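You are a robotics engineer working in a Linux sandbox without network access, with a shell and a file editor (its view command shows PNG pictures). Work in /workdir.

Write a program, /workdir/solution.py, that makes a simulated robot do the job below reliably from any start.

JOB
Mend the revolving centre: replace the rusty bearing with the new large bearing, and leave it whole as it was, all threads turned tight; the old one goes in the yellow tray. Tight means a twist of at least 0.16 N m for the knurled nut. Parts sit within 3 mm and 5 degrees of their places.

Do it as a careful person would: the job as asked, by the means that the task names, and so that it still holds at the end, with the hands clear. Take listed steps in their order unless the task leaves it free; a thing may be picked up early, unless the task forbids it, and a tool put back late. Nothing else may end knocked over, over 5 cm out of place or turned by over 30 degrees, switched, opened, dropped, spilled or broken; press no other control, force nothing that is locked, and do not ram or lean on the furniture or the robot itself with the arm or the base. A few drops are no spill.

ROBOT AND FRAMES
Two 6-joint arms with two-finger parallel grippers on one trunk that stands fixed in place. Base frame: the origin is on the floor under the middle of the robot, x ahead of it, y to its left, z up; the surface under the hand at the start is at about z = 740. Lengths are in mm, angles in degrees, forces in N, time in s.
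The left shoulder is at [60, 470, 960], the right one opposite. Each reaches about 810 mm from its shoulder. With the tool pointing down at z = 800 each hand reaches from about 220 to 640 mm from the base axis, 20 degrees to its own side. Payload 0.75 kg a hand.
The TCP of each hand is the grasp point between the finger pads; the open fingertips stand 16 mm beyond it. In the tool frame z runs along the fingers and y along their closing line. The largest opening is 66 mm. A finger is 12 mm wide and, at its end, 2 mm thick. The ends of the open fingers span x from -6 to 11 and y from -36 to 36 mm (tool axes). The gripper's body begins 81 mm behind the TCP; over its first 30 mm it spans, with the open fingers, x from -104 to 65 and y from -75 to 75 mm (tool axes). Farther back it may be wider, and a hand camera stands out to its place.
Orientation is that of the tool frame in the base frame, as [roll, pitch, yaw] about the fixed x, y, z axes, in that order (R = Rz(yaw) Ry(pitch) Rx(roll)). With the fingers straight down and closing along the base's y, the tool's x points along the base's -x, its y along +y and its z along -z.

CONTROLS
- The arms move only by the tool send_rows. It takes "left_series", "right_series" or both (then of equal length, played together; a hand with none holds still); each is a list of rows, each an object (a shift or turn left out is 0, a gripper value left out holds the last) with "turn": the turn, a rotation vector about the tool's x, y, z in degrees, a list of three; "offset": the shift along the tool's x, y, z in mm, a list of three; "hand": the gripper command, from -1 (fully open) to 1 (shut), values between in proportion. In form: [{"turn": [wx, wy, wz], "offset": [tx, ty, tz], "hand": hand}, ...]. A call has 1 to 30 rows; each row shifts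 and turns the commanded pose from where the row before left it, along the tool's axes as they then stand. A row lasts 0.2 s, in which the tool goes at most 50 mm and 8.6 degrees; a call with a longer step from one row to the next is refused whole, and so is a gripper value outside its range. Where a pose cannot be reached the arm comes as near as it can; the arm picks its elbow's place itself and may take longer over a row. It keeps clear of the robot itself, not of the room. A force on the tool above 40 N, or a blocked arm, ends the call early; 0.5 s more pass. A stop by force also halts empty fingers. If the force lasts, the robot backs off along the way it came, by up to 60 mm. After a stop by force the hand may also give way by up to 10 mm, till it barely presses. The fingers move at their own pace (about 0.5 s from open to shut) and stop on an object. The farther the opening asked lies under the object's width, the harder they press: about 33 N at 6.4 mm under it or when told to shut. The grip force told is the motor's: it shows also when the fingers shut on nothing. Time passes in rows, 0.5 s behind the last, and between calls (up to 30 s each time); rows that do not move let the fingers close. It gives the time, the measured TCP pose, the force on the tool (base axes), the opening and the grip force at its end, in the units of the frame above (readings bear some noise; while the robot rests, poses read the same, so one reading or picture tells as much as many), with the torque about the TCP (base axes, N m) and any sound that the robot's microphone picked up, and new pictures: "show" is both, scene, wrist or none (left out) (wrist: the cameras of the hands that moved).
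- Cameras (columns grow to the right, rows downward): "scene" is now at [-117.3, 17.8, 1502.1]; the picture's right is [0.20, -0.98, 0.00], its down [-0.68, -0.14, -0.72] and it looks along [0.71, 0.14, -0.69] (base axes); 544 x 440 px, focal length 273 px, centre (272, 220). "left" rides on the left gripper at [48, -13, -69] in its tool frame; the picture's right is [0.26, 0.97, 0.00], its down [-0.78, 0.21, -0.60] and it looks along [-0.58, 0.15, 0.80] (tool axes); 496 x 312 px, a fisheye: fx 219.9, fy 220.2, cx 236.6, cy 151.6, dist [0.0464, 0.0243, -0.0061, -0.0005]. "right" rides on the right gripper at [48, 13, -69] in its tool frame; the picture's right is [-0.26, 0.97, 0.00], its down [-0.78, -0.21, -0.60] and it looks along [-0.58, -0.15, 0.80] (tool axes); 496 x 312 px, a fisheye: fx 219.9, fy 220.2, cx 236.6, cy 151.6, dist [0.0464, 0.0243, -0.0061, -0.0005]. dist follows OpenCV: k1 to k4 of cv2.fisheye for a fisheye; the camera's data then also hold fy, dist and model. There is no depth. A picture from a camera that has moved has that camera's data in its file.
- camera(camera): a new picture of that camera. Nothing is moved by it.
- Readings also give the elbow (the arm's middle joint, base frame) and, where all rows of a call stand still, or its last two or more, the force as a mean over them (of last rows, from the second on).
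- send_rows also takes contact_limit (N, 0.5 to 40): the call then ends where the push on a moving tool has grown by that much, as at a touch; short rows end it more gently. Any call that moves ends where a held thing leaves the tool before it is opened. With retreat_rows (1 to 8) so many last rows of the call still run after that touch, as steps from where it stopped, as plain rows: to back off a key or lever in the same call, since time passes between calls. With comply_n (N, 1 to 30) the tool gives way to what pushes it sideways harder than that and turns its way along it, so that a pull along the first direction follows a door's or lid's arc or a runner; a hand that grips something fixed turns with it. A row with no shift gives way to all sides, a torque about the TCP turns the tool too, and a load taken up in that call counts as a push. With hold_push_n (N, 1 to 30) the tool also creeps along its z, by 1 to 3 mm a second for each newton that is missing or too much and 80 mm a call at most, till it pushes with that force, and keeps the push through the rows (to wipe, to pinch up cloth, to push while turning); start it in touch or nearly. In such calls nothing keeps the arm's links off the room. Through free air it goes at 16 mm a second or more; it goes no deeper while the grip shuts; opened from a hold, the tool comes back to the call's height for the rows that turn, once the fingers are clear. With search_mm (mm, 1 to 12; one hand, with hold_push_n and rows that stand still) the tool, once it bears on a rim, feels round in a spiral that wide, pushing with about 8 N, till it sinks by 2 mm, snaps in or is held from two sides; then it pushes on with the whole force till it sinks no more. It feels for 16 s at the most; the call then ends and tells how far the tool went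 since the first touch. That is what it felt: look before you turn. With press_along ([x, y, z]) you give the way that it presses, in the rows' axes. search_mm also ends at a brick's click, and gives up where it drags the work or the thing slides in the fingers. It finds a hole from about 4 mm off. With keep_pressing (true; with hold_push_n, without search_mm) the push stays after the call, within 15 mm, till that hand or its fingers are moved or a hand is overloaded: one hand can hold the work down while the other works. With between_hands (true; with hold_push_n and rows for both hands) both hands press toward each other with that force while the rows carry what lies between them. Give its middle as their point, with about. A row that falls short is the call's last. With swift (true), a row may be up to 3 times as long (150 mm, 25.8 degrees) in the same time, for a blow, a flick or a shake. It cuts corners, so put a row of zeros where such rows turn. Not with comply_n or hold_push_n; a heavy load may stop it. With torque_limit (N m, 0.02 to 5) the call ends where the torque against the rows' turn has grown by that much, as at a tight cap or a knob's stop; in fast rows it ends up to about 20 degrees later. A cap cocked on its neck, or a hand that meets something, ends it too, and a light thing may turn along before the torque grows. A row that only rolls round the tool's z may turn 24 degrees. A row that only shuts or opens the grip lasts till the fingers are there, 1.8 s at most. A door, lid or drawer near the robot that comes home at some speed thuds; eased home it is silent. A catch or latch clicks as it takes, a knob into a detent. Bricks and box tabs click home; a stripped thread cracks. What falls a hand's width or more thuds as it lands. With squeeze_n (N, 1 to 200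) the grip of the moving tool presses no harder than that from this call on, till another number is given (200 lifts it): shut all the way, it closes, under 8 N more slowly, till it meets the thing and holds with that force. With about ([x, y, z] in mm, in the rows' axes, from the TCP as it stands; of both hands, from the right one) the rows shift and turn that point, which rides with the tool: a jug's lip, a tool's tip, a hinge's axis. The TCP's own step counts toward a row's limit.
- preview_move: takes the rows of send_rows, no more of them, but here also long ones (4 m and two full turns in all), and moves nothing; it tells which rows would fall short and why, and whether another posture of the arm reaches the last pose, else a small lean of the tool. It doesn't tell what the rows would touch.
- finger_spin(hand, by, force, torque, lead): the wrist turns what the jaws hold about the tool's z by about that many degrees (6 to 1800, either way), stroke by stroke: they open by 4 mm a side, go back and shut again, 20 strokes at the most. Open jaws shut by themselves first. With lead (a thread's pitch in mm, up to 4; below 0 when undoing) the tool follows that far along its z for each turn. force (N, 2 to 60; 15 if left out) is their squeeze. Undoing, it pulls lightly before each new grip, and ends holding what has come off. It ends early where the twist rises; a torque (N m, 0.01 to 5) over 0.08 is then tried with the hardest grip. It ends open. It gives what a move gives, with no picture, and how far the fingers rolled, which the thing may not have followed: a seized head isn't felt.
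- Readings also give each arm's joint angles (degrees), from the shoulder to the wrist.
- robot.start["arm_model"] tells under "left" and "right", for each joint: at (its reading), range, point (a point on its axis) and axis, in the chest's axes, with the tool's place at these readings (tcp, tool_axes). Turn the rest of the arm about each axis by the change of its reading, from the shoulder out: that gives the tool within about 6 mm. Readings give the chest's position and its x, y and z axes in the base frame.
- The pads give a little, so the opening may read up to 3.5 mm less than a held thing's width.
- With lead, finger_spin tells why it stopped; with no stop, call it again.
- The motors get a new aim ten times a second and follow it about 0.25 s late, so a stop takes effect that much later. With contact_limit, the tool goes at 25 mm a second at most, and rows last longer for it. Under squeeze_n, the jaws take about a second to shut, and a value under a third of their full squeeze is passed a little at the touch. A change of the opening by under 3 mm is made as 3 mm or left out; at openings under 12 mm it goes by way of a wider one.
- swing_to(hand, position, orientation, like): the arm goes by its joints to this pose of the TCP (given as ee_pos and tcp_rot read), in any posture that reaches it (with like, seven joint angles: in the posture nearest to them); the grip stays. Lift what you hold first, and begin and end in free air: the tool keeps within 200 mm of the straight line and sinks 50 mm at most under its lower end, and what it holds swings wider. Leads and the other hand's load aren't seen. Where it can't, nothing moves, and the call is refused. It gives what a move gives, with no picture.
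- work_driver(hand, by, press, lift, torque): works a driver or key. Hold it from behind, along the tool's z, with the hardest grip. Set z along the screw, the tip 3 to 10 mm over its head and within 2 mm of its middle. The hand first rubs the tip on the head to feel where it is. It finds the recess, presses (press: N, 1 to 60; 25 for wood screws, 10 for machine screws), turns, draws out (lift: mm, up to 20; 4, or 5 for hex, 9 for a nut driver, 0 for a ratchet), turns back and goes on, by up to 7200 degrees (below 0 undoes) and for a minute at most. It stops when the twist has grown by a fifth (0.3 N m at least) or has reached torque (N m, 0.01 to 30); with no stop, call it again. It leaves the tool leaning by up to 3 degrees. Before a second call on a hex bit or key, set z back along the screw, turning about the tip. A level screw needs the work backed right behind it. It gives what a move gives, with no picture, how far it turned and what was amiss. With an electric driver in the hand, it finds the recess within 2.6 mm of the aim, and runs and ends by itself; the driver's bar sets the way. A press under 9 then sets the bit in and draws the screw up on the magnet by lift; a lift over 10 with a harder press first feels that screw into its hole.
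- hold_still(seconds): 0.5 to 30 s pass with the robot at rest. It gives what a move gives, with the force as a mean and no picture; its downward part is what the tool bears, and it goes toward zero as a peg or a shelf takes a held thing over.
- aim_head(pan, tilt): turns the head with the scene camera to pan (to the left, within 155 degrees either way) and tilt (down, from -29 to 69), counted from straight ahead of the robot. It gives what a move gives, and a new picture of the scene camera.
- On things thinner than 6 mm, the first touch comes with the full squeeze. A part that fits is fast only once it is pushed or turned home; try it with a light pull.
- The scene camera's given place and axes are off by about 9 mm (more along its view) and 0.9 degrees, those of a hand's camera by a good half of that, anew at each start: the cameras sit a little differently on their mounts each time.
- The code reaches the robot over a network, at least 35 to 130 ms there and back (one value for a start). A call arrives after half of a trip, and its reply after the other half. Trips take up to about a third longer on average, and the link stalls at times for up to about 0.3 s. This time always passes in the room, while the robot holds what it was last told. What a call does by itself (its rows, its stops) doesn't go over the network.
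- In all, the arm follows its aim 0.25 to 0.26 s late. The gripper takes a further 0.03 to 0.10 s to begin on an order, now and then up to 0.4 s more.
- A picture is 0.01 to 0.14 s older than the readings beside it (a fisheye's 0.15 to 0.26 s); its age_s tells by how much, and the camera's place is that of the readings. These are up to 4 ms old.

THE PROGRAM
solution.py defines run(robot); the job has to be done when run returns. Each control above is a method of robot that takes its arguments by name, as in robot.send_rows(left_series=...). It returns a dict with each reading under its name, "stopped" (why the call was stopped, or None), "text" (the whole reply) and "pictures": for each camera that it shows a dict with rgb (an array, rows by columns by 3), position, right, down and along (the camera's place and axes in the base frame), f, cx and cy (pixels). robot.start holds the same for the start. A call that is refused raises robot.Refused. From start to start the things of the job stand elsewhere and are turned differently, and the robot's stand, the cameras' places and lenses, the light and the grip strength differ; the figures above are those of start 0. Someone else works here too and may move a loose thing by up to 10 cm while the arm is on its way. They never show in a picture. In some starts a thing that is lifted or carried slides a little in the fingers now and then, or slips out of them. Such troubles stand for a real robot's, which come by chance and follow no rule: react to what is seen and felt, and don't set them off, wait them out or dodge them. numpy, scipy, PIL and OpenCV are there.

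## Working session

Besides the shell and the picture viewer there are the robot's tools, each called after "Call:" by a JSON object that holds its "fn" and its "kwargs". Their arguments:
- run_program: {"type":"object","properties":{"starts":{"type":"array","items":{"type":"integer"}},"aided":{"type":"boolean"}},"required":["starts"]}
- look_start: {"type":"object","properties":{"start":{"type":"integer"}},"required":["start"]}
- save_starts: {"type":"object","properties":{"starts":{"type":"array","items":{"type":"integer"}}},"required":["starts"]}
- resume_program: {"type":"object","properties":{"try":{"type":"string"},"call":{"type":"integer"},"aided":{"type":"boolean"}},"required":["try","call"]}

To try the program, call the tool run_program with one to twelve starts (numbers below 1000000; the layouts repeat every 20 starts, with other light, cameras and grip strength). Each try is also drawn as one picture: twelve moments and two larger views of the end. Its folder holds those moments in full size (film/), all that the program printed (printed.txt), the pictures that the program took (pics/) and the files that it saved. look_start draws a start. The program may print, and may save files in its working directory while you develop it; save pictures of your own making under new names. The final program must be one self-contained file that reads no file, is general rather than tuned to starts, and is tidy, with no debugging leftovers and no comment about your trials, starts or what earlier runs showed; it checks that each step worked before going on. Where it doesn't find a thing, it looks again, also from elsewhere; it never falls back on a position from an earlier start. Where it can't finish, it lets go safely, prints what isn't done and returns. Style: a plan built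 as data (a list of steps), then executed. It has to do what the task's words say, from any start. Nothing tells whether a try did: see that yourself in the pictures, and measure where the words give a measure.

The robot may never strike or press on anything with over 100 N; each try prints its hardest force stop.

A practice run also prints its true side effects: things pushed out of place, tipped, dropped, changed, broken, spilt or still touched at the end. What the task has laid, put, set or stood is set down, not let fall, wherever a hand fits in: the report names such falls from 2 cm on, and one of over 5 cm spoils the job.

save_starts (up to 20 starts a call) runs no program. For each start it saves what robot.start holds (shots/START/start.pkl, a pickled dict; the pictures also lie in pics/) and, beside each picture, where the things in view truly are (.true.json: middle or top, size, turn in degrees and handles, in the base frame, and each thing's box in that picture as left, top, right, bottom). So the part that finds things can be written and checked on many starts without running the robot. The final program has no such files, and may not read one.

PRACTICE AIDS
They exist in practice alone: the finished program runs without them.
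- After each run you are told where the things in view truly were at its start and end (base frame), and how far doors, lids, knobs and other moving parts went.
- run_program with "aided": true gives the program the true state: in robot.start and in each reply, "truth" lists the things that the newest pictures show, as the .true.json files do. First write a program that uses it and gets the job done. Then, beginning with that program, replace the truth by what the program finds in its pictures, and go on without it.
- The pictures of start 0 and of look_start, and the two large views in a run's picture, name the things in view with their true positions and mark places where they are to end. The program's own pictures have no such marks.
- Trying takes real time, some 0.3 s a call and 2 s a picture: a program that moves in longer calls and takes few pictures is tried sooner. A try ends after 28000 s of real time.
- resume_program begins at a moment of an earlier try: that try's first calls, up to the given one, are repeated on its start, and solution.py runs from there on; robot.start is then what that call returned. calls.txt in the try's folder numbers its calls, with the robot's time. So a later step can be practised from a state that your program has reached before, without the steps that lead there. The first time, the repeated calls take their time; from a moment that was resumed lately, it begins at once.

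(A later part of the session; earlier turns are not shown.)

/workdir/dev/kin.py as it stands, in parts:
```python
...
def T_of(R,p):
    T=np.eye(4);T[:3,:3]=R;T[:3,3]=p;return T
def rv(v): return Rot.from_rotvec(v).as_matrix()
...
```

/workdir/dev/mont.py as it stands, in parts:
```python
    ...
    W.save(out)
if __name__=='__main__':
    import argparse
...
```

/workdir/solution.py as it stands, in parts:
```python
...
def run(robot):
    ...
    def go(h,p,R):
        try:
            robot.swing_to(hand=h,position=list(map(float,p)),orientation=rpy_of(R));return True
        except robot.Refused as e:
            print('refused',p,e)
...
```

Call:
{"fn": "run_program", "kwargs": {"starts": [0,1,2,3,4,8,9,11], "aided": true}}

```text
start 0: the program ran to its end; ended at 62 s after 63 calls; force stops 0; side effects: none; picture: runs/004_start0/film.png
truly, at the start (base frame, mm): large bearing middle [541.0, 14.0, 745.0], turned 93.0 degrees; cone head middle [530.0, 140.0, 829.0], turned -90.0 degrees; flanged collar middle [530.0, 140.0, 852.0], turned -90.0 degrees; knurled nut middle [530.0, 140.0, 871.0], turned -90.0 degrees; scrap tray top [451.0, -113.0, 744.0], turned -55.0 degrees; yellow tray middle [451.0, -113.0, 752.0], turned -55.0 degrees; leaflet middle [713.0, 226.0, 873.0], turned -96.0 degrees
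truly, at the end (base frame, mm): large bearing middle [541.0, 14.0, 745.0], turned 93.0 degrees; cone head middle [530.0, 140.0, 829.0], turned -90.0 degrees; flanged collar middle [530.0, 140.0, 852.0], turned -90.0 degrees; knurled nut middle [530.0, 140.0, 871.0], turned -90.0 degrees; scrap tray top [451.0, -113.0, 744.0], turned -55.0 degrees; leaflet middle [713.0, 226.0, 873.0], turned -96.0 degrees; yellow tray middle [451.0, -113.0, 752.0], turned -55.0 degrees

start 1: the program ran to its end; ended at 63 s after 63 calls; force stops 0; side effects: none; picture: runs/004_start1/film.png
truly, at the start (base frame, mm): large bearing middle [531.0, 57.0, 745.0], turned 49.0 degrees; cone head middle [480.0, 140.0, 829.0], turned -90.0 degrees; flanged collar middle [480.0, 140.0, 852.0], turned -90.0 degrees; knurled nut middle [480.0, 140.0, 871.0], turned -90.0 degrees; scrap tray top [386.0, 19.0, 744.0], turned -157.0 degrees; yellow tray middle [386.0, 19.0, 752.0], turned -157.0 degrees
truly, at the end (base frame, mm): large bearing middle [531.0, 57.0, 745.0], turned 49.0 degrees; cone head middle [480.0, 140.0, 829.0], turned -90.0 degrees; flanged collar middle [480.0, 140.0, 852.0], turned -90.0 degrees; knurled nut middle [480.0, 140.0, 871.0], turned -90.0 degrees; scrap tray top [386.0, 19.0, 744.0], turned -157.0 degrees; yellow tray middle [386.0, 19.0, 752.0], turned -157.0 degrees; leaflet middle [731.0, 257.0, 873.0], turned -96.0 degrees

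start 2: the program ran to its end; ended at 65 s after 63 calls; force stops 0; side effects: none; picture: runs/004_start2/film.png
truly, at the start (base frame, mm): large bearing middle [568.0, 30.0, 745.0], turned -21.0 degrees; cone head middle [480.0, 90.0, 829.0], turned -90.0 degrees; knurled nut middle [480.0, 90.0, 871.0], turned -90.0 degrees; scrap tray top [342.0, 26.0, 744.0], turned -27.0 degrees; yellow tray middle [342.0, 26.0, 752.0], turned -27.0 degrees
truly, at the end (base frame, mm): large bearing middle [568.0, 30.0, 745.0], turned -21.0 degrees; cone head middle [480.0, 90.0, 829.0], turned -90.0 degrees; flanged collar middle [480.0, 90.0, 852.0], turned -90.0 degrees; knurled nut middle [480.0, 90.0, 871.0], turned -90.0 degrees; scrap tray top [342.0, 26.0, 744.0], turned -27.0 degrees; yellow tray middle [342.0, 26.0, 752.0], turned -27.0 degrees; leaflet middle [782.0, 58.0, 873.0], turned -96.0 degrees

start 3: the program ran to its end; ended at 62 s after 63 calls; force stops 0; side effects: none; picture: runs/004_start3/film.png
truly, at the start (base frame, mm): large bearing middle [481.0, 33.0, 745.0], turned -147.0 degrees; cone head middle [480.0, 140.0, 829.0], turned -90.0 degrees; flanged collar middle [480.0, 140.0, 852.0], turned -90.0 degrees; knurled nut middle [480.0, 140.0, 871.0], turned -90.0 degrees; scrap tray top [328.0, -17.0, 744.0], turned 9.0 degrees; yellow tray middle [328.0, -17.0, 752.0], turned 9.0 degrees; leaflet middle [704.0, 113.0, 873.0], turned -106.0 degrees
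truly, at the end (base frame, mm): large bearing middle [481.0, 33.0, 745.0], turned -147.0 degrees; cone head middle [480.0, 140.0, 829.0], turned -90.0 degrees; flanged collar middle [480.0, 140.0, 852.0], turned -90.0 degrees; knurled nut middle [480.0, 140.0, 871.0], turned -90.0 degrees; scrap tray top [328.0, -17.0, 744.0], turned 9.0 degrees; yellow tray middle [328.0, -17.0, 752.0], turned 9.0 degrees; leaflet middle [704.0, 113.0, 873.0], turned -106.0 degrees

start 4: the program ran to its end; ended at 64 s after 63 calls; force stops 0; side effects: none; picture: runs/004_start4/film.png
truly, at the start (base frame, mm): large bearing middle [364.0, 157.0, 745.0], turned -43.0 degrees; cone head middle [430.0, 140.0, 829.0], turned -90.0 degrees; flanged collar middle [430.0, 140.0, 852.0], turned -90.0 degrees; knurled nut middle [430.0, 140.0, 871.0], turned -90.0 degrees; scrap tray top [374.0, -47.0, 744.0], turned -109.0 degrees; yellow tray middle [374.0, -47.0, 752.0], turned -109.0 degrees
truly, at the end (base frame, mm): large bearing middle [364.0, 157.0, 745.0], turned -43.0 degrees; cone head middle [430.0, 140.0, 829.0], turned -90.0 degrees; flanged collar middle [430.0, 140.0, 852.0], turned -90.0 degrees; knurled nut middle [430.0, 140.0, 871.0], turned -90.0 degrees; scrap tray top [374.0, -47.0, 744.0], turned -109.0 degrees; yellow tray middle [374.0, -47.0, 752.0], turned -109.0 degrees; leaflet middle [741.0, 22.0, 873.0], turned -101.0 degrees

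start 8: the program ran to its end; ended at 61 s after 63 calls; force stops 0; side effects: none; picture: runs/004_start8/film.png
truly, at the start (base frame, mm): large bearing middle [438.0, 102.0, 745.0], turned -23.0 degrees; cone head middle [430.0, 190.0, 829.0], turned -90.0 degrees; flanged collar middle [430.0, 190.0, 852.0], turned -90.0 degrees; knurled nut middle [430.0, 190.0, 871.0], turned -90.0 degrees; scrap tray top [409.0, -144.0, 744.0], turned -55.0 degrees; yellow tray middle [409.0, -144.0, 752.0], turned -55.0 degrees
truly, at the end (base frame, mm): large bearing middle [438.0, 102.0, 745.0], turned -23.0 degrees; cone head middle [430.0, 190.0, 829.0], turned -90.0 degrees; flanged collar middle [430.0, 190.0, 852.0], turned -90.0 degrees; knurled nut middle [430.0, 190.0, 871.0], turned -90.0 degrees; scrap tray top [409.0, -144.0, 744.0], turned -55.0 degrees; yellow tray middle [409.0, -144.0, 752.0], turned -55.0 degrees; leaflet middle [743.0, 98.0, 873.0], turned -99.0 degrees

start 9: the program ran to its end; ended at 58 s after 61 calls; force stops 0; side effects: none; picture: runs/004_start9/film.png
truly, at the start (base frame, mm): large bearing middle [354.0, -43.0, 745.0], turned -97.0 degrees; cone head middle [430.0, -10.0, 829.0], turned -90.0 degrees; flanged collar middle [430.0, -10.0, 852.0], turned -90.0 degrees; knurled nut middle [430.0, -10.0, 871.0], turned -90.0 degrees; scrap tray top [340.0, -328.0, 744.0], turned -106.0 degrees; yellow tray middle [340.0, -328.0, 752.0], turned -106.0 degrees
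truly, at the end (base frame, mm): large bearing middle [354.0, -43.0, 745.0], turned -97.0 degrees; cone head middle [430.0, -10.0, 829.0], turned -90.0 degrees; flanged collar middle [430.0, -10.0, 852.0], turned -90.0 degrees; knurled nut middle [430.0, -10.0, 871.0], turned -90.0 degrees; scrap tray top [340.0, -328.0, 744.0], turned -106.0 degrees; leaflet middle [745.0, -37.0, 873.0], turned -73.0 degrees; yellow tray middle [340.0, -328.0, 752.0], turned -106.0 degrees
refused [404.01923789   5.         930.        ] it found no way there; nothing moved

start 11: the program ran to its end; ended at 59 s after 63 calls; force stops 0; side effects: none; picture: runs/004_start11/film.png
truly, at the start (base frame, mm): large bearing middle [444.0, -50.0, 745.0], turned 169.0 degrees; cone head middle [430.0, 40.0, 829.0], turned -90.0 degrees; flanged collar middle [430.0, 40.0, 852.0], turned -90.0 degrees; knurled nut middle [430.0, 40.0, 871.0], turned -90.0 degrees; scrap tray top [554.0, -212.0, 744.0], turned -119.0 degrees; leaflet middle [645.0, 128.0, 873.0], turned -94.0 degrees; yellow tray middle [554.0, -212.0, 752.0], turned -119.0 degrees
truly, at the end (base frame, mm): large bearing middle [444.0, -50.0, 745.0], turned 169.0 degrees; cone head middle [430.0, 40.0, 829.0], turned -90.0 degrees; flanged collar middle [430.0, 40.0, 852.0], turned -90.0 degrees; knurled nut middle [430.0, 40.0, 871.0], turned -90.0 degrees; scrap tray top [554.0, -212.0, 744.0], turned -119.0 degrees; leaflet middle [645.0, 128.0, 873.0], turned -94.0 degrees; yellow tray middle [554.0, -212.0, 752.0], turned -119.0 degrees
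```

```bash
cd /workdir; ls runs/
```

```text
002_start0
003_start0
004_start0
004_start1
004_start11
004_start2
004_start3
004_start4
004_start8
004_start9
```

```bash
cd /workdir; python3 - <<'EOF'
import pickle,numpy as np,cv2
d=pickle.load(open('runs/004_start1/log.pkl','rb'))
ims=[l['pic']['rgb'] for l in d['log']]
print([l['read'][l['hand']+'_opening'] for l in d['log'][:8]])
ims=ims[:6]+ims[8:]+[ims[7]]
cv2.imwrite('pics/m1.png',np.vstack([np.hstack(ims[i:i+3]) for i in range(0,18,3)])[:,:,::-1])
EOF
```

```text
[66.0, 46.0, 26.0, 5.9, 66.0, 46.0, 26.0, 5.9]
```

View /workdir/pics/m1.png

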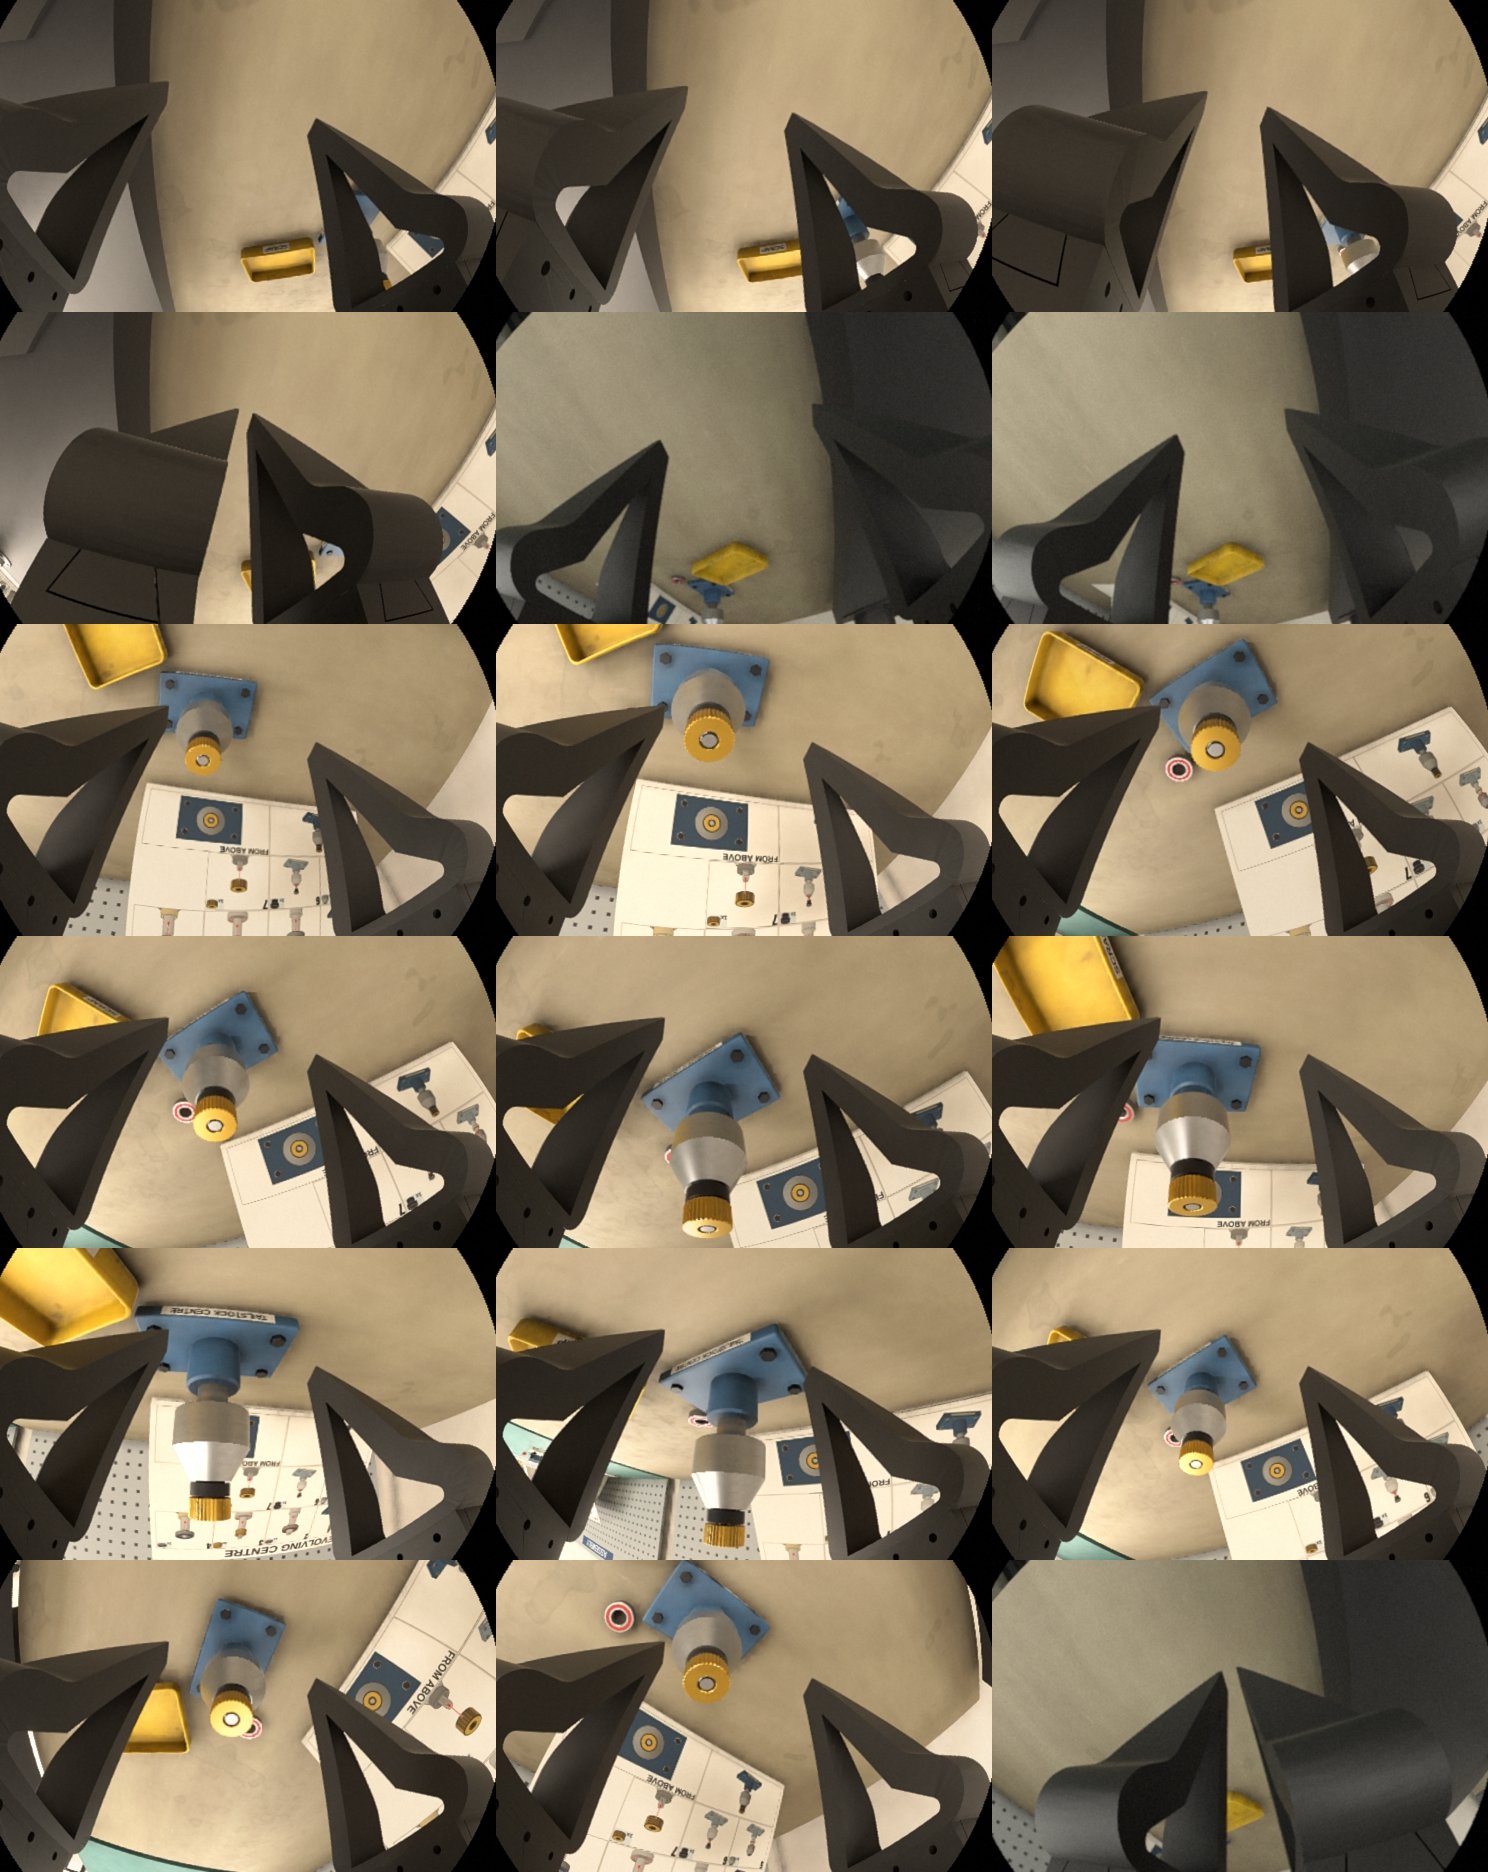

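```bash
cd /workdir; python3 - <<'EOF'
import pickle,numpy as np,cv2
def z(im,x,y,w,h,s=4):
    c=cv2.resize(im[y:y+h,x:x+w],None,fx=s,fy=s,interpolation=cv2.INTER_CUBIC)
    for gx in range((x+19)//20*20,x+w,20): cv2.putText(c,str(gx),(int((gx-x+.5)*s)-12,10),0,.4,(255,0,0));cv2.line(c,(int((gx-x+.5)*s),12),(int((gx-x+.5)*s),18),(255,0,0))
    for gy in range((y+19)//20*20,y+h,20): cv2.putText(c,str(gy),(8,int((gy-y+.5)*s)+4),0,.4,(255,0,0));cv2.line(c,(0,int((gy-y+.5)*s)),(6,int((gy-y+.5)*s)),(255,0,0))
    return c
d=pickle.load(open('runs/004_start1/log.pkl','rb'))['log']
a=z(d[14]['pic']['rgb'],120,40,200,250)
b=z(d[12]['pic']['rgb'],120,60,200,250)
cv2.imwrite('pics/m1.png',np.hstack([a,b])[:,:,::-1])
EOF
```

```text
(no output)
```

View /workdir/pics/m1.png

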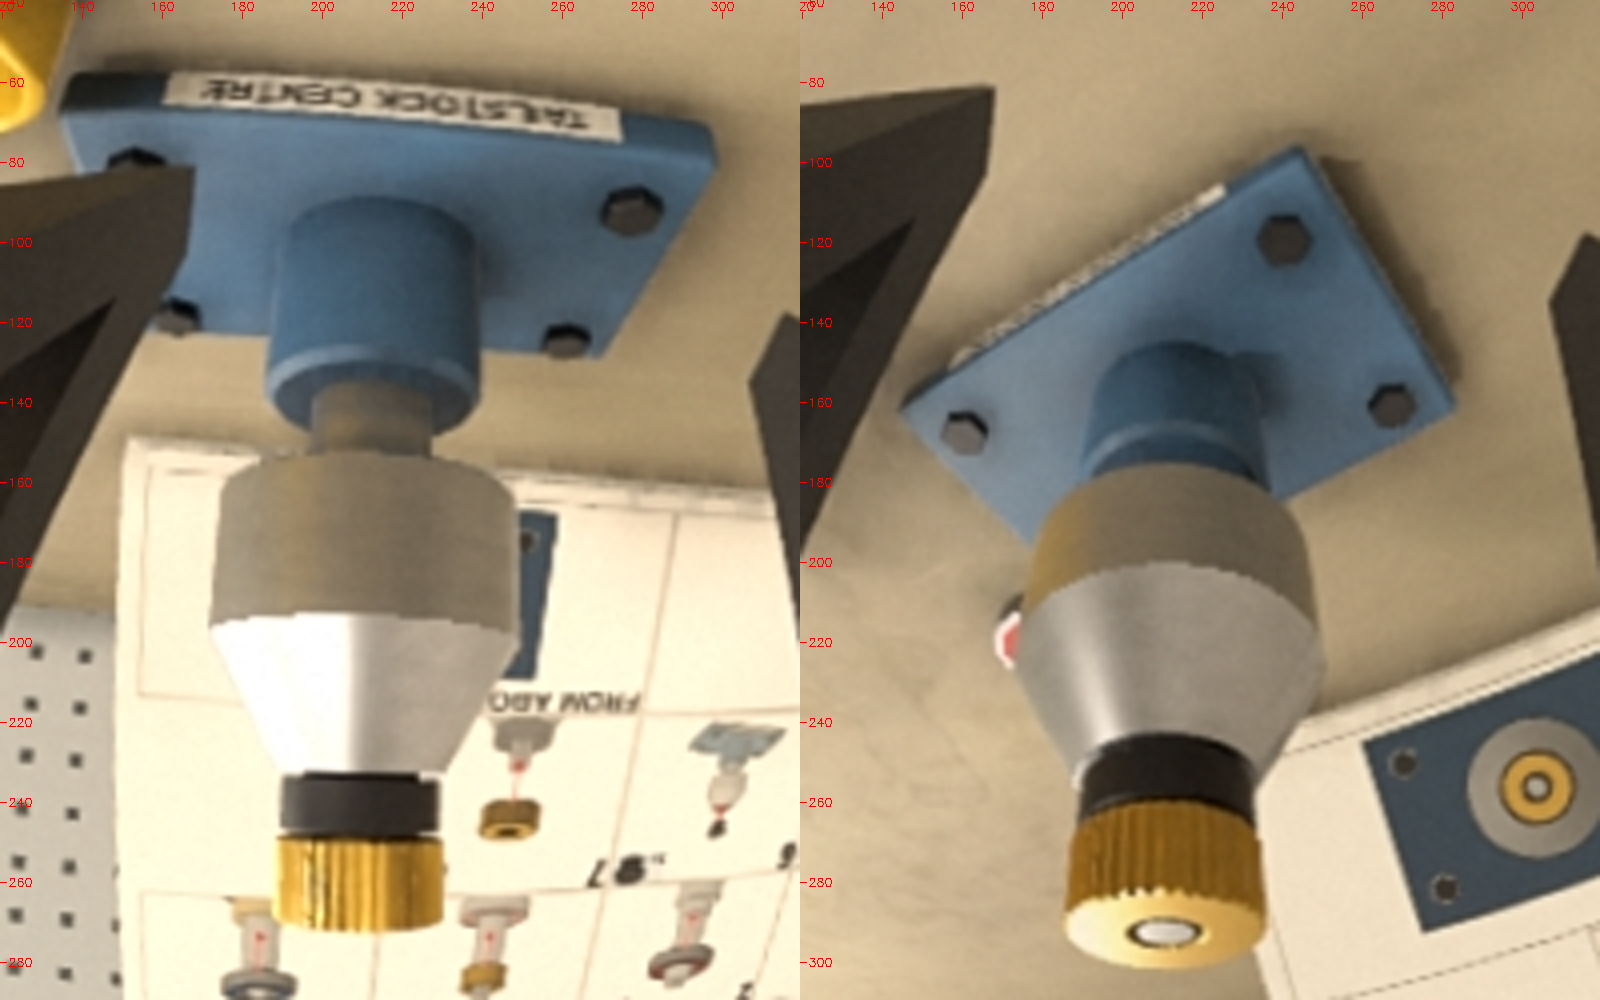

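```bash
cd /workdir; cat > dev/cam.py <<'EOF'
import numpy as np,cv2
from kin import *
from scipy.optimize import least_squares
class Cam:
    def __init__(s,pic):
        s.rgb=pic['rgb'];s.f=np.array([pic['f'],pic.get('fy',pic['f'])]);s.c=np.array([pic['cx'],pic['cy']]);s.k=pic.get('dist')
        s.T=T_of(Rot.from_matrix(np.c_[pic['right'],pic['down'],pic['along']]).as_matrix(),pic['position'])
    def proj(s,P):
        P=np.asarray(P,float)
        if s.k is None: return P[...,:2]/P[...,2:]*s.f+s.c
        r=np.hypot(P[...,0],P[...,1])+1e-9;t=np.arctan2(r,P[...,2]);t2=t*t;k=s.k
        return P[...,:2]*(t*(1+t2*(k[0]+t2*(k[1]+t2*(k[2]+t2*k[3]))))/r)[...,None]*s.f+s.c
    def ray(s,uv):
        m=(np.asarray(uv,float)-s.c)/s.f
        if s.k is None:
            d=np.concatenate([m,np.ones_like(m[...,:1])],-1);return d/np.linalg.norm(d,axis=-1,keepdims=True)
        r=np.hypot(m[...,0],m[...,1])+1e-9;t=r.copy();k=s.k
        for i in range(12):
            t2=t*t;t=r/(1+t2*(k[0]+t2*(k[1]+t2*(k[2]+t2*k[3]))))
        return np.concatenate([m*(np.sin(t)/r)[...,None],np.cos(t)[...,None]],-1)
def inv(T): return T_of(T[:3,:3].T,-T[:3,:3].T@T[:3,3])
def ap(T,P): return np.asarray(P,float)@T[:3,:3].T+T[:3,3]
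def dT(x): return T_of(rv(np.radians(x[3:6])),x[:3])
def zoom(im,x,y,w,h,s=4,ticks=True):
    c=cv2.resize(im[y:y+h,x:x+w],None,fx=s,fy=s,interpolation=cv2.INTER_CUBIC)
    if ticks:
      for gx in range((x+19)//20*20,x+w,20): cv2.putText(c,str(gx),(int((gx-x+.5)*s)-12,10),0,.4,(255,0,0));cv2.line(c,(int((gx-x+.5)*s),12),(int((gx-x+.5)*s),18),(255,0,0))
      for gy in range((y+19)//20*20,y+h,20): cv2.putText(c,str(gy),(8,int((gy-y+.5)*s)+4),0,.4,(255,0,0));cv2.line(c,(0,int((gy-y+.5)*s)),(6,int((gy-y+.5)*s)),(255,0,0))
    return c
def dots(c,uv,x,y,s,col,r=1):
    for p in np.reshape(uv,(-1,2)):
        if np.all(np.abs(p)<2000): cv2.circle(c,(int(((p[0]-x+.5)*s-.5)*16),int(((p[1]-y+.5)*s-.5)*16)),int(r*16),col,-1,cv2.LINE_AA,4)
def save(ims,cols,out='/workdir/pics/m1.png'):
    ims=list(ims)
    while len(ims)%cols: ims.append(ims[0]*0)
    cv2.imwrite(out,np.vstack([np.hstack(ims[i:i+cols]) for i in range(0,len(ims),cols)])[:,:,::-1])
EOF
python3 - <<'EOF'
import sys;sys.path.insert(0,'dev')
from cam import *
import pickle
np.set_printoptions(precision=2,suppress=True)
d=pickle.load(open('runs/004_start1/log.pkl','rb'))['log']
c1=Cam(d[14]['pic']);c2=Cam(d[12]['pic']);O=np.array([480,140,740.])
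def res(x):
    a,b,h,bx,by,bh=x[12:18];r=[]
    o1=[((-bx,by,bh),(277,93)),((bx,by,bh),(261,125)),((bx,-by,bh),(164,119)),((-a,b,h),(299,80)),((a,b,h),(270,129)),((-a,-b,h),(134,68)),((-a,b,0),(297,70)),((-a,-b,0),(137,58)),((0,0,138),(209,290))]
    o2=[((-bx,by,bh),(240.3,120)),((bx,by,bh),(267.5,161.5)),((-bx,-by,bh),(160.5,168)),((-a,b,h),(245,96)),((a,b,h),(283.5,161)),((-a,-b,h),(144.5,162)),((0,0,138),(210.5,292.5))]
    for c,o,y in((c1,o1,x[:6]),(c2,o2,x[6:12])):
        for P,u in o: r+=list(c.proj(ap(inv(c.T@dT(y)),O+P))-u)
    return np.r_[r,x[:12]*.01]
s=least_squares(res,np.r_[np.zeros(12),40,55,10,30,45,14]);print(s.x,s.fun)
EOF
```

```text
[ 0.26  4.48 29.28 -2.54 -2.46  7.66 -3.04 42.16 25.04 13.32  0.63  7.46
 35.26 54.05  8.83 22.95 41.62 12.99] [-0.33  0.5   0.06  0.21  0.08  0.49 -0.09 -0.1   0.56 -0.4  -0.32 -0.49
 -0.05  0.25 -0.01 -0.23  0.17 -0.2   0.18 -1.99 -0.78 -0.79  0.9   0.03
  0.15  0.89 -0.19  1.26 -0.22  0.47 -0.03  0.15  0.    0.04  0.29 -0.03
 -0.02  0.08 -0.03  0.42  0.25  0.13  0.01  0.07]
```

```bash
cd /workdir; python3 - <<'EOF'
import sys;sys.path.insert(0,'dev')
from cam import *
import pickle
out=[]
for s in (1,0):
  D=pickle.load(open(f'runs/004_start{s}/log.pkl','rb'));d=D['log'];O=np.r_[D['C'][:2],740]
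  for i in (8,10,12,13,14,17):
    c=Cam(d[i]['pic']);im=zoom(c.rgb,100,0,240,312,2)
    t=np.linspace(-1,1,30)[:,None];a=np.linspace(0,2*np.pi,40)
    P=np.vstack([t*[36,0,0]+[0,55,10],t*[36,0,0]+[0,-55,10],t*[0,55,0]+[36,0,10],t*[0,55,0]+[-36,0,10],np.c_[14*np.cos(a),14*np.sin(a),a*0+138],np.c_[27*np.cos(a),27*np.sin(a),a*0+65]])
    dots(im,c.proj(ap(inv(c.T),O+P)),100,0,2,(0,255,0));out.append(im)
save(out[:8],4)
EOF
```

```text
(no output)
```

View /workdir/pics/m1.png

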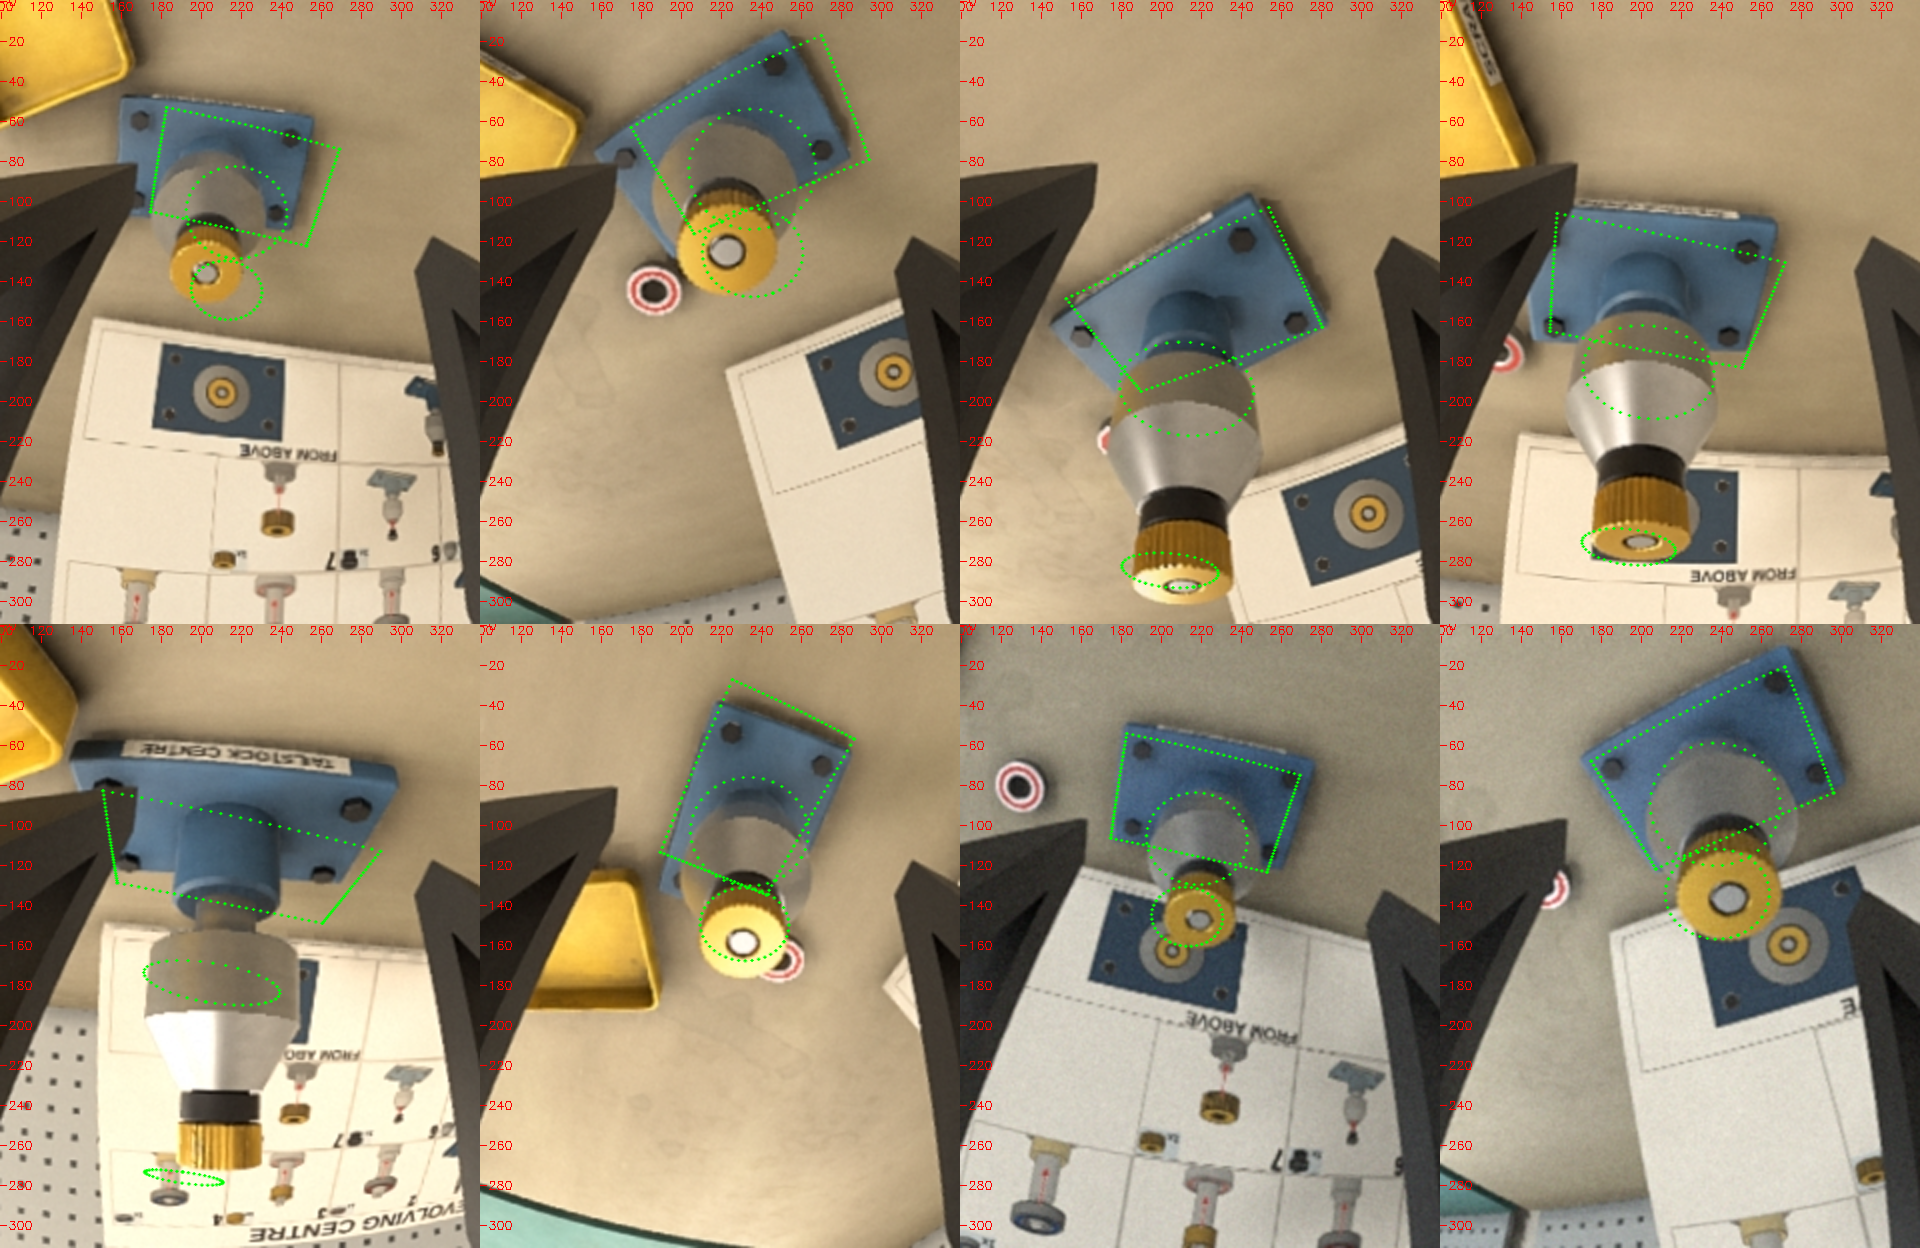

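```bash
cd /workdir; cat > dev/fit.py <<'EOF'
from cam import *
from scipy.ndimage import map_coordinates
def circle(r,z,n,c=(0,0)):
    a=(np.arange(n)+.5)*2*np.pi/n
    return np.c_[c[0]+r*np.cos(a),c[1]+r*np.sin(a),np.full(n,z)],np.c_[-np.sin(a),np.cos(a),0*a]
def line(a,b,n):
    a=np.array(a,float);b=np.array(b,float);t=((np.arange(n)+.5)/n)[:,None]
    return a+t*(b-a),np.tile((b-a)/np.linalg.norm(b-a),(n,1))
def limbs(r0,z0,r1,z1,eye,n):
    k=(r1-r0)/(z1-z0);rho=np.hypot(eye[0],eye[1]);c=(r0+k*(eye[2]-z0))/rho
    ok=abs(c)<.97;d=np.arccos(np.clip(c,-.97,.97));ph=np.arctan2(eye[1],eye[0]);P=[];D=[]
    for s in(1,-1):
        u=np.array([np.cos(ph+s*d),np.sin(ph+s*d)]);p,t=line(np.r_[r0*u,z0],np.r_[r1*u,z1],n);P.append(p);D.append(t)
    return np.vstack(P),np.vstack(D),np.full(2*n,ok)
def hidden(P,eye,prof,grow=0.):
    """prof: [(r,z)...] outer profile, z increasing"""
    prof=np.array(prof,float);zs=np.unique(np.r_[np.arange(prof[0,1]-grow,prof[-1,1]+grow,.7),prof[-1,1]+grow])
    rs=np.interp(zs,prof[:,1]+np.arange(len(prof))*1e-6,prof[:,0])+grow
    d=eye-P;dz=np.where(np.abs(d[:,2])<1e-3,1e-3,d[:,2]);t=(zs[None]-P[:,2:])/dz[:,None]
    r=np.hypot(P[:,:1]+t*d[:,:1],P[:,1:2]+t*d[:,1:2])
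    h=((r<rs)&(t>0)&(t<1)).any(1)
    t=np.clip(-(P[:,:2]*d[:,:2]).sum(1)/((d[:,:2]**2).sum(1)+1e-9),0,1);Q=P+t[:,None]*d
    return h|((np.hypot(Q[:,0],Q[:,1])<np.interp(Q[:,2],zs,rs,left=-1,right=-1))&(t>0))
def profiles(img,uv,nrm,L,step=.5):
    s=np.arange(-L-1.5,L+1.51,step);tan=nrm[:,::-1]*[1,-1];acc=0
    for o in(-1,0,1):
        X=uv[:,None]+s[None,:,None]*nrm[:,None]+o*tan[:,None]
        acc=acc+cv2.remap(img,X[...,0].astype(np.float32),X[...,1].astype(np.float32),cv2.INTER_LINEAR,borderMode=cv2.BORDER_REPLICATE)
    acc=acc/3;return s[2:-2],(acc[:,4:]+acc[:,3:-1]-acc[:,1:-3]-acc[:,:-4])/(6*step)
def peaks(s,g,sigma):
    m=g[:,1:-1];pk=(m>=g[:,:-2])&(m>g[:,2:])&(m>0)
    sc=np.where(pk,m*np.exp(-.5*(s[1:-1]/sigma)**2),0);i=sc.argmax(1)+1;k=np.arange(len(g))
    a,b,c=g[k,i-1],g[k,i],g[k,i+1];off=np.clip(.5*(a-c)/np.minimum(a-2*b+c,-1e-9),-1,1)
    return s[i]+off*(s[1]-s[0]),np.where(sc.max(1)>0,b,0)
def normals(cam,T,P,D):
    uv=cam.proj(ap(T,P));t=cam.proj(ap(T,P+.3*D))-uv;t/=np.linalg.norm(t,axis=1)[:,None]+1e-9
    return uv,t[:,::-1]*[-1,1]
EOF
cat > dev/cal_stand.py <<'EOF'
import sys;sys.path.insert(0,'/workdir/dev')
from fit import *
import pickle
np.set_printoptions(precision=2,suppress=True,linewidth=160)
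G0=dict(a=40,b=60,h=10,ch=1,bx=27,by=47,bh=14,br=6.2,brot=0,lab=9,cz=89,cr=27,ctr=15,nr=14,sr=5,nz=124,kr=13.5)
STACK=[(20,10),(20,46),(11,46),(11,65),(27,65),(27,89),(15,113),(13.5,113),(14,124),(14,138)]
def model(G,eye):
    E=[]
    def add(PD,kind,ok=True): E.append((PD[0],PD[1],np.full(len(PD[0]),kind),np.broadcast_to(ok,len(PD[0]))))
    a,b,h=G['a'],G['b'],G['h']
    for n,half,ln in(((1,0),a,b),((0,1),b,a),((-1,0),a,b),((0,-1),b,a)):
        n=np.array(n);t=np.array([-n[1],n[0]]);face=eye[:2]@n>half
        z=G['ch']*.5 if face else h-G['ch']
        P,D=line(np.r_[n*half-t*(ln-4),z],np.r_[n*half+t*(ln-4),z],int(ln*.6))
        ok=np.ones(len(P),bool)
        if n[0]==-1:
            y=np.linspace(-56,56,len(P));ok=(np.abs(y)<36)|(np.abs(y)>45)
            if face:P[np.abs(y)<40,2]=G['lab']
        add((P,D),1,ok)
    for sx in(1,-1):
      for sy in(1,-1):
        c=np.array([sx*G['bx'],sy*G['by']]);an=np.radians(G['brot']+60*np.arange(7));V=c+G['br']*np.c_[np.cos(an),np.sin(an)]
        for i in range(6):
            m=(V[i]+V[i+1])/2;z=h if (eye[:2]-m)@(m-c)>0 else G['bh']
            add(line(np.r_[V[i+1],z],np.r_[V[i],z],3),1)
    n=len(E)
    add(circle(G['nr'],138,40),0);add(circle(G['sr'],138,20),0);add(circle(G['nr'],G['nz'],40),0);add(circle(G['kr'],113,40),0);add(circle(G['cr'],G['cz'],60),0);add(circle(G['cr'],65,60),0)
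    for r0,z0,r1,z1,k in((G['cr'],65,G['cr'],G['cz'],10),(G['cr'],G['cz'],G['ctr'],113,10),(G['nr'],124,G['nr'],138,6),(G['kr'],114,G['kr'],123,4)):
        P,D,ok=limbs(r0,z0,r1,z1,eye,k);add((P,D),0,ok)
    return [np.concatenate(x) for x in zip(*E)]
def prep(cam):
    cam.img=cv2.GaussianBlur(cam.rgb.astype(np.float32),(0,0),.6)
    g=cam.img.mean(2);dark=(g<np.median(g[:200,170:300])*.52)&(np.ptp(cam.img,axis=2)<25)
    dark=cv2.morphologyEx(dark.astype(np.uint8),cv2.MORPH_OPEN,np.ones((3,3)));n,lab=cv2.connectedComponents(dark)
    keep=set(lab[-3,:])|set(lab[150:,2]);keep.discard(0)
    cam.mask=cv2.dilate(np.isin(lab,list(keep)).astype(np.uint8),np.ones((9,9)))>0
    cam.mask[:3]=cam.mask[-3:]=True;cam.mask[:,:3]=cam.mask[:,-3:]=True
def visible(cam,T,G):
    eye=inv(T)[:3,3];P,D,K,ok=model(G,eye)
    ok=ok&~np.where(K==1,hidden(P,eye,STACK,1.5),hidden(P,eye,STACK,-.6))
    uv,n=normals(cam,T,P,D);u=np.clip(np.round(uv).astype(int),0,[495,311]);ok&=~cam.mask[u[:,1],u[:,0]]
    return P,K,ok,uv,n
def resp(cam,uv,n,K,L):
    s,g=profiles(cam.img,uv,n,L)
    return s,np.where(K[:,None]==1,np.maximum(g[...,0]-g[...,2],0),np.linalg.norm(g,axis=2)*.6)
def track(cam,T,G,sched):
    for L in sched:
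        P,K,ok,uv,n=visible(cam,T,G);s,g=resp(cam,uv,n,K,L);d,w=peaks(s,g,L*.6);w=np.clip(w/8,0,1)*ok*(w>2)
        tgt=uv+d[:,None]*n;x=np.zeros(6)
        f=lambda x:((cam.proj(ap(T@dT(x),P))-tgt)*n).sum(1)
        for it in range(5):
            r=f(x);Jm=np.array([(f(x+e*1e-3)-r)/1e-3 for e in np.eye(6)]).T;W=w/(1+(r/(L*.2))**2)**2
            x-=np.linalg.solve(Jm.T@(Jm*W[:,None])+np.eye(6)*1e-3,Jm.T@(W*r))
        T=T@dT(x)
    r=f(x);return T,dict(tgt=tgt,n=n,w=w,r=r,ok=ok,K=K,score=((np.abs(r)<1)&(w>0)).sum()/ok.sum())
def coarse(cam,T,G):
    bl=cv2.GaussianBlur(cam.img[...,0]-cam.img[...,2],(0,0),2.);gx=cv2.Sobel(bl,-1,1,0);gy=cv2.Sobel(bl,-1,0,1);best=[]
    P,K,ok,uv,n=visible(cam,T,G);ok&=K==1;uv=uv[ok];n=n[ok];c=uv.mean(0)
    o=np.stack(np.meshgrid(np.arange(-36,37,2),np.arange(-36,37,2)),-1).reshape(-1,2)
    for sc in(.92,1,1.08):
      for a in(-8,-4,0,4,8):
        R=rv([0,0,np.radians(a)])[:2,:2];u=(uv-c)@R.T*sc+c;m=n@R.T;X=np.clip(np.round(u[None]+o[:,None]).astype(int),0,[495,311])
        s=np.clip(gx[X[...,1],X[...,0]]*m[:,0]+gy[X[...,1],X[...,0]]*m[:,1],-40,40).mean(1);i=s.argmax();best.append((s[i],u+o[i]))
    u=max(best,key=lambda b:b[0])[1]
    x=least_squares(lambda x:np.r_[(cam.proj(ap(T@dT(x),P[ok]))-u).ravel()*.2,x[3:]/1.5,(cam.proj(ap(T@dT(x),[0,0,138]))-cam.proj(ap(T,[0,0,138])))/20],np.zeros(6)).x
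    return T@dT(x)
def draw(cam,T,G,inf):
    im=zoom(cam.rgb,100,0,240,312,2,False);P=model(G,inv(T)[:3,3])[0];uv=cam.proj(ap(T,P));good=(np.abs(inf['r'])<1)&(inf['w']>0)
    dots(im,uv[inf['ok']&good],100,0,2,(0,255,0));dots(im,uv[inf['ok']&~good],100,0,2,(255,0,0));cv2.putText(im,'%.2f'%inf['score'],(5,20),0,.6,(255,255,255));return im
if __name__=='__main__':
    V=[];G=dict(G0)
    for s in(0,1,2,3,4,8,9,11):
        D=pickle.load(open(f'/workdir/runs/004_start{s}/log.pkl','rb'));O=np.r_[D['C'][:2],740]
        for i,l in enumerate(D['log']):
            if l['tag']!='stand':continue
            c=Cam(l['pic']);prep(c);T0=inv(c.T)@T_of(np.eye(3),O);T=coarse(c,T0,G);T,inf=track(c,T,G,(10,8,6,4,3,3))
            V.append(dict(s=s,i=i,cam=c,T=T,inf=inf,O=O,l=l))
    names=list(G)
    for rnd in range(6):
        print(np.array([v['inf']['score'] for v in V]).mean(),sorted(round(v['inf']['score'],2) for v in V)[::8])
        H=np.eye(len(names))*.5;b=np.zeros(len(names))
        for v in V:
            inf=v['inf']
            if inf['score']<.55:continue
            eye=inv(v['T'])[:3,3];g0=np.array([G[k] for k in names],float)
            f=lambda x:((v['cam'].proj(ap(v['T']@dT(x[:6]),model(dict(zip(names,g0+x[6:])),eye)[0]))-inf['tgt'])*inf['n']).sum(1)
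            n=6+len(names);r=f(np.zeros(n));Jm=np.array([(f(e*1e-4)-r)/1e-4 for e in np.eye(n)]).T;Jm[np.abs(Jm)>50]=0
            W=inf['w']/(1+r**2)**2;A=Jm.T@(Jm*W[:,None]);B=Jm.T@(W*r);S=A[6:,:6]@np.linalg.inv(A[:6,:6]);H+=A[6:,6:]-S@A[:6,6:];b+=B[6:]-S@B[:6]
        G=dict(zip(names,g0-np.linalg.solve(H,b)));print({k:round(float(x),2) for k,x in G.items()})
        for v in V:v['T'],v['inf']=track(v['cam'],v['T'],G,(6,4,3,3))
    pickle.dump((G,V),open('/workdir/dev/standfit.pkl','wb'))
    save([draw(v['cam'],v['T'],G,v['inf']) for v in V[1::11]],4)
EOF
time python3 dev/cal_stand.py
```

```text
0.7338763565632079 [np.float64(0.43), np.float64(0.51), np.float64(0.57), np.float64(0.7), np.float64(0.73), np.float64(0.76), np.float64(0.79), np.float64(0.81), np.float64(0.83), np.float64(0.85), np.float64(0.88)]
{'a': 40.1, 'b': 60.0, 'h': 11.33, 'ch': 1.98, 'bx': 26.29, 'by': 46.53, 'bh': 14.53, 'br': 5.82, 'brot': 0.27, 'lab': 8.67, 'cz': 90.05, 'cr': 27.03, 'ctr': 14.74, 'nr': 13.9, 'sr': 5.08, 'nz': 124.3, 'kr': 13.56}
0.831734254065726 [np.float64(0.47), np.float64(0.56), np.float64(0.64), np.float64(0.83), np.float64(0.87), np.float64(0.89), np.float64(0.9), np.float64(0.91), np.float64(0.93), np.float64(0.93), np.float64(0.95)]
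{'a': 40.19, 'b': 60.12, 'h': 11.31, 'ch': 2.14, 'bx': 26.2, 'by': 46.49, 'bh': 14.55, 'br': 5.78, 'brot': 0.27, 'lab': 8.49, 'cz': 90.55, 'cr': 27.06, 'ctr': 14.52, 'nr': 13.84, 'sr': 5.16, 'nz': 124.45, 'kr': 13.6}
0.8414250732261794 [np.float64(0.46), np.float64(0.57), np.float64(0.65), np.float64(0.86), np.float64(0.89), np.float64(0.91), np.float64(0.91), np.float64(0.92), np.float64(0.93), np.float64(0.94), np.float64(0.95)]
{'a': 40.27, 'b': 60.22, 'h': 11.19, 'ch': 2.25, 'bx': 26.2, 'by': 46.52, 'bh': 14.46, 'br': 5.78, 'brot': 0.24, 'lab': 8.4, 'cz': 90.7, 'cr': 27.11, 'ctr': 14.38, 'nr': 13.83, 'sr': 5.23, 'nz': 124.52, 'kr': 13.64}
0.8425775796885911 [np.float64(0.49), np.float64(0.57), np.float64(0.66), np.float64(0.85), np.float64(0.89), np.float64(0.91), np.float64(0.92), np.float64(0.92), np.float64(0.93), np.float64(0.94), np.float64(0.95)]
{'a': 40.31, 'b': 60.28, 'h': 11.11, 'ch': 2.3, 'bx': 26.21, 'by': 46.55, 'bh': 14.39, 'br': 5.78, 'brot': 0.2, 'lab': 8.34, 'cz': 90.74, 'cr': 27.14, 'ctr': 14.3, 'nr': 13.83, 'sr': 5.28, 'nz': 124.54, 'kr': 13.66}
0.8430812690495099 [np.float64(0.49), np.float64(0.58), np.float64(0.66), np.float64(0.85), np.float64(0.89), np.float64(0.91), np.float64(0.92), np.float64(0.92), np.float64(0.93), np.float64(0.94), np.float64(0.95)]
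{'a': 40.33, 'b': 60.31, 'h': 11.07, 'ch': 2.33, 'bx': 26.21, 'by': 46.56, 'bh': 14.35, 'br': 5.78, 'brot': 0.15, 'lab': 8.3, 'cz': 90.75, 'cr': 27.15, 'ctr': 14.29, 'nr': 13.83, 'sr': 5.31, 'nz': 124.55, 'kr': 13.67}
0.8444339399228444 [np.float64(0.49), np.float64(0.58), np.float64(0.66), np.float64(0.85), np.float64(0.89), np.float64(0.91), np.float64(0.92), np.float64(0.93), np.float64(0.93), np.float64(0.95), np.float64(0.96)]
{'a': 40.33, 'b': 60.32, 'h': 11.05, 'ch': 2.35, 'bx': 26.21, 'by': 46.57, 'bh': 14.33, 'br': 5.78, 'brot': 0.09, 'lab': 8.28, 'cz': 90.76, 'cr': 27.16, 'ctr': 14.28, 'nr': 13.83, 'sr': 5.34, 'nz': 124.55, 'kr': 13.68}
real	0m47.554s
user	0m46.761s
sys	0m0.838s
```

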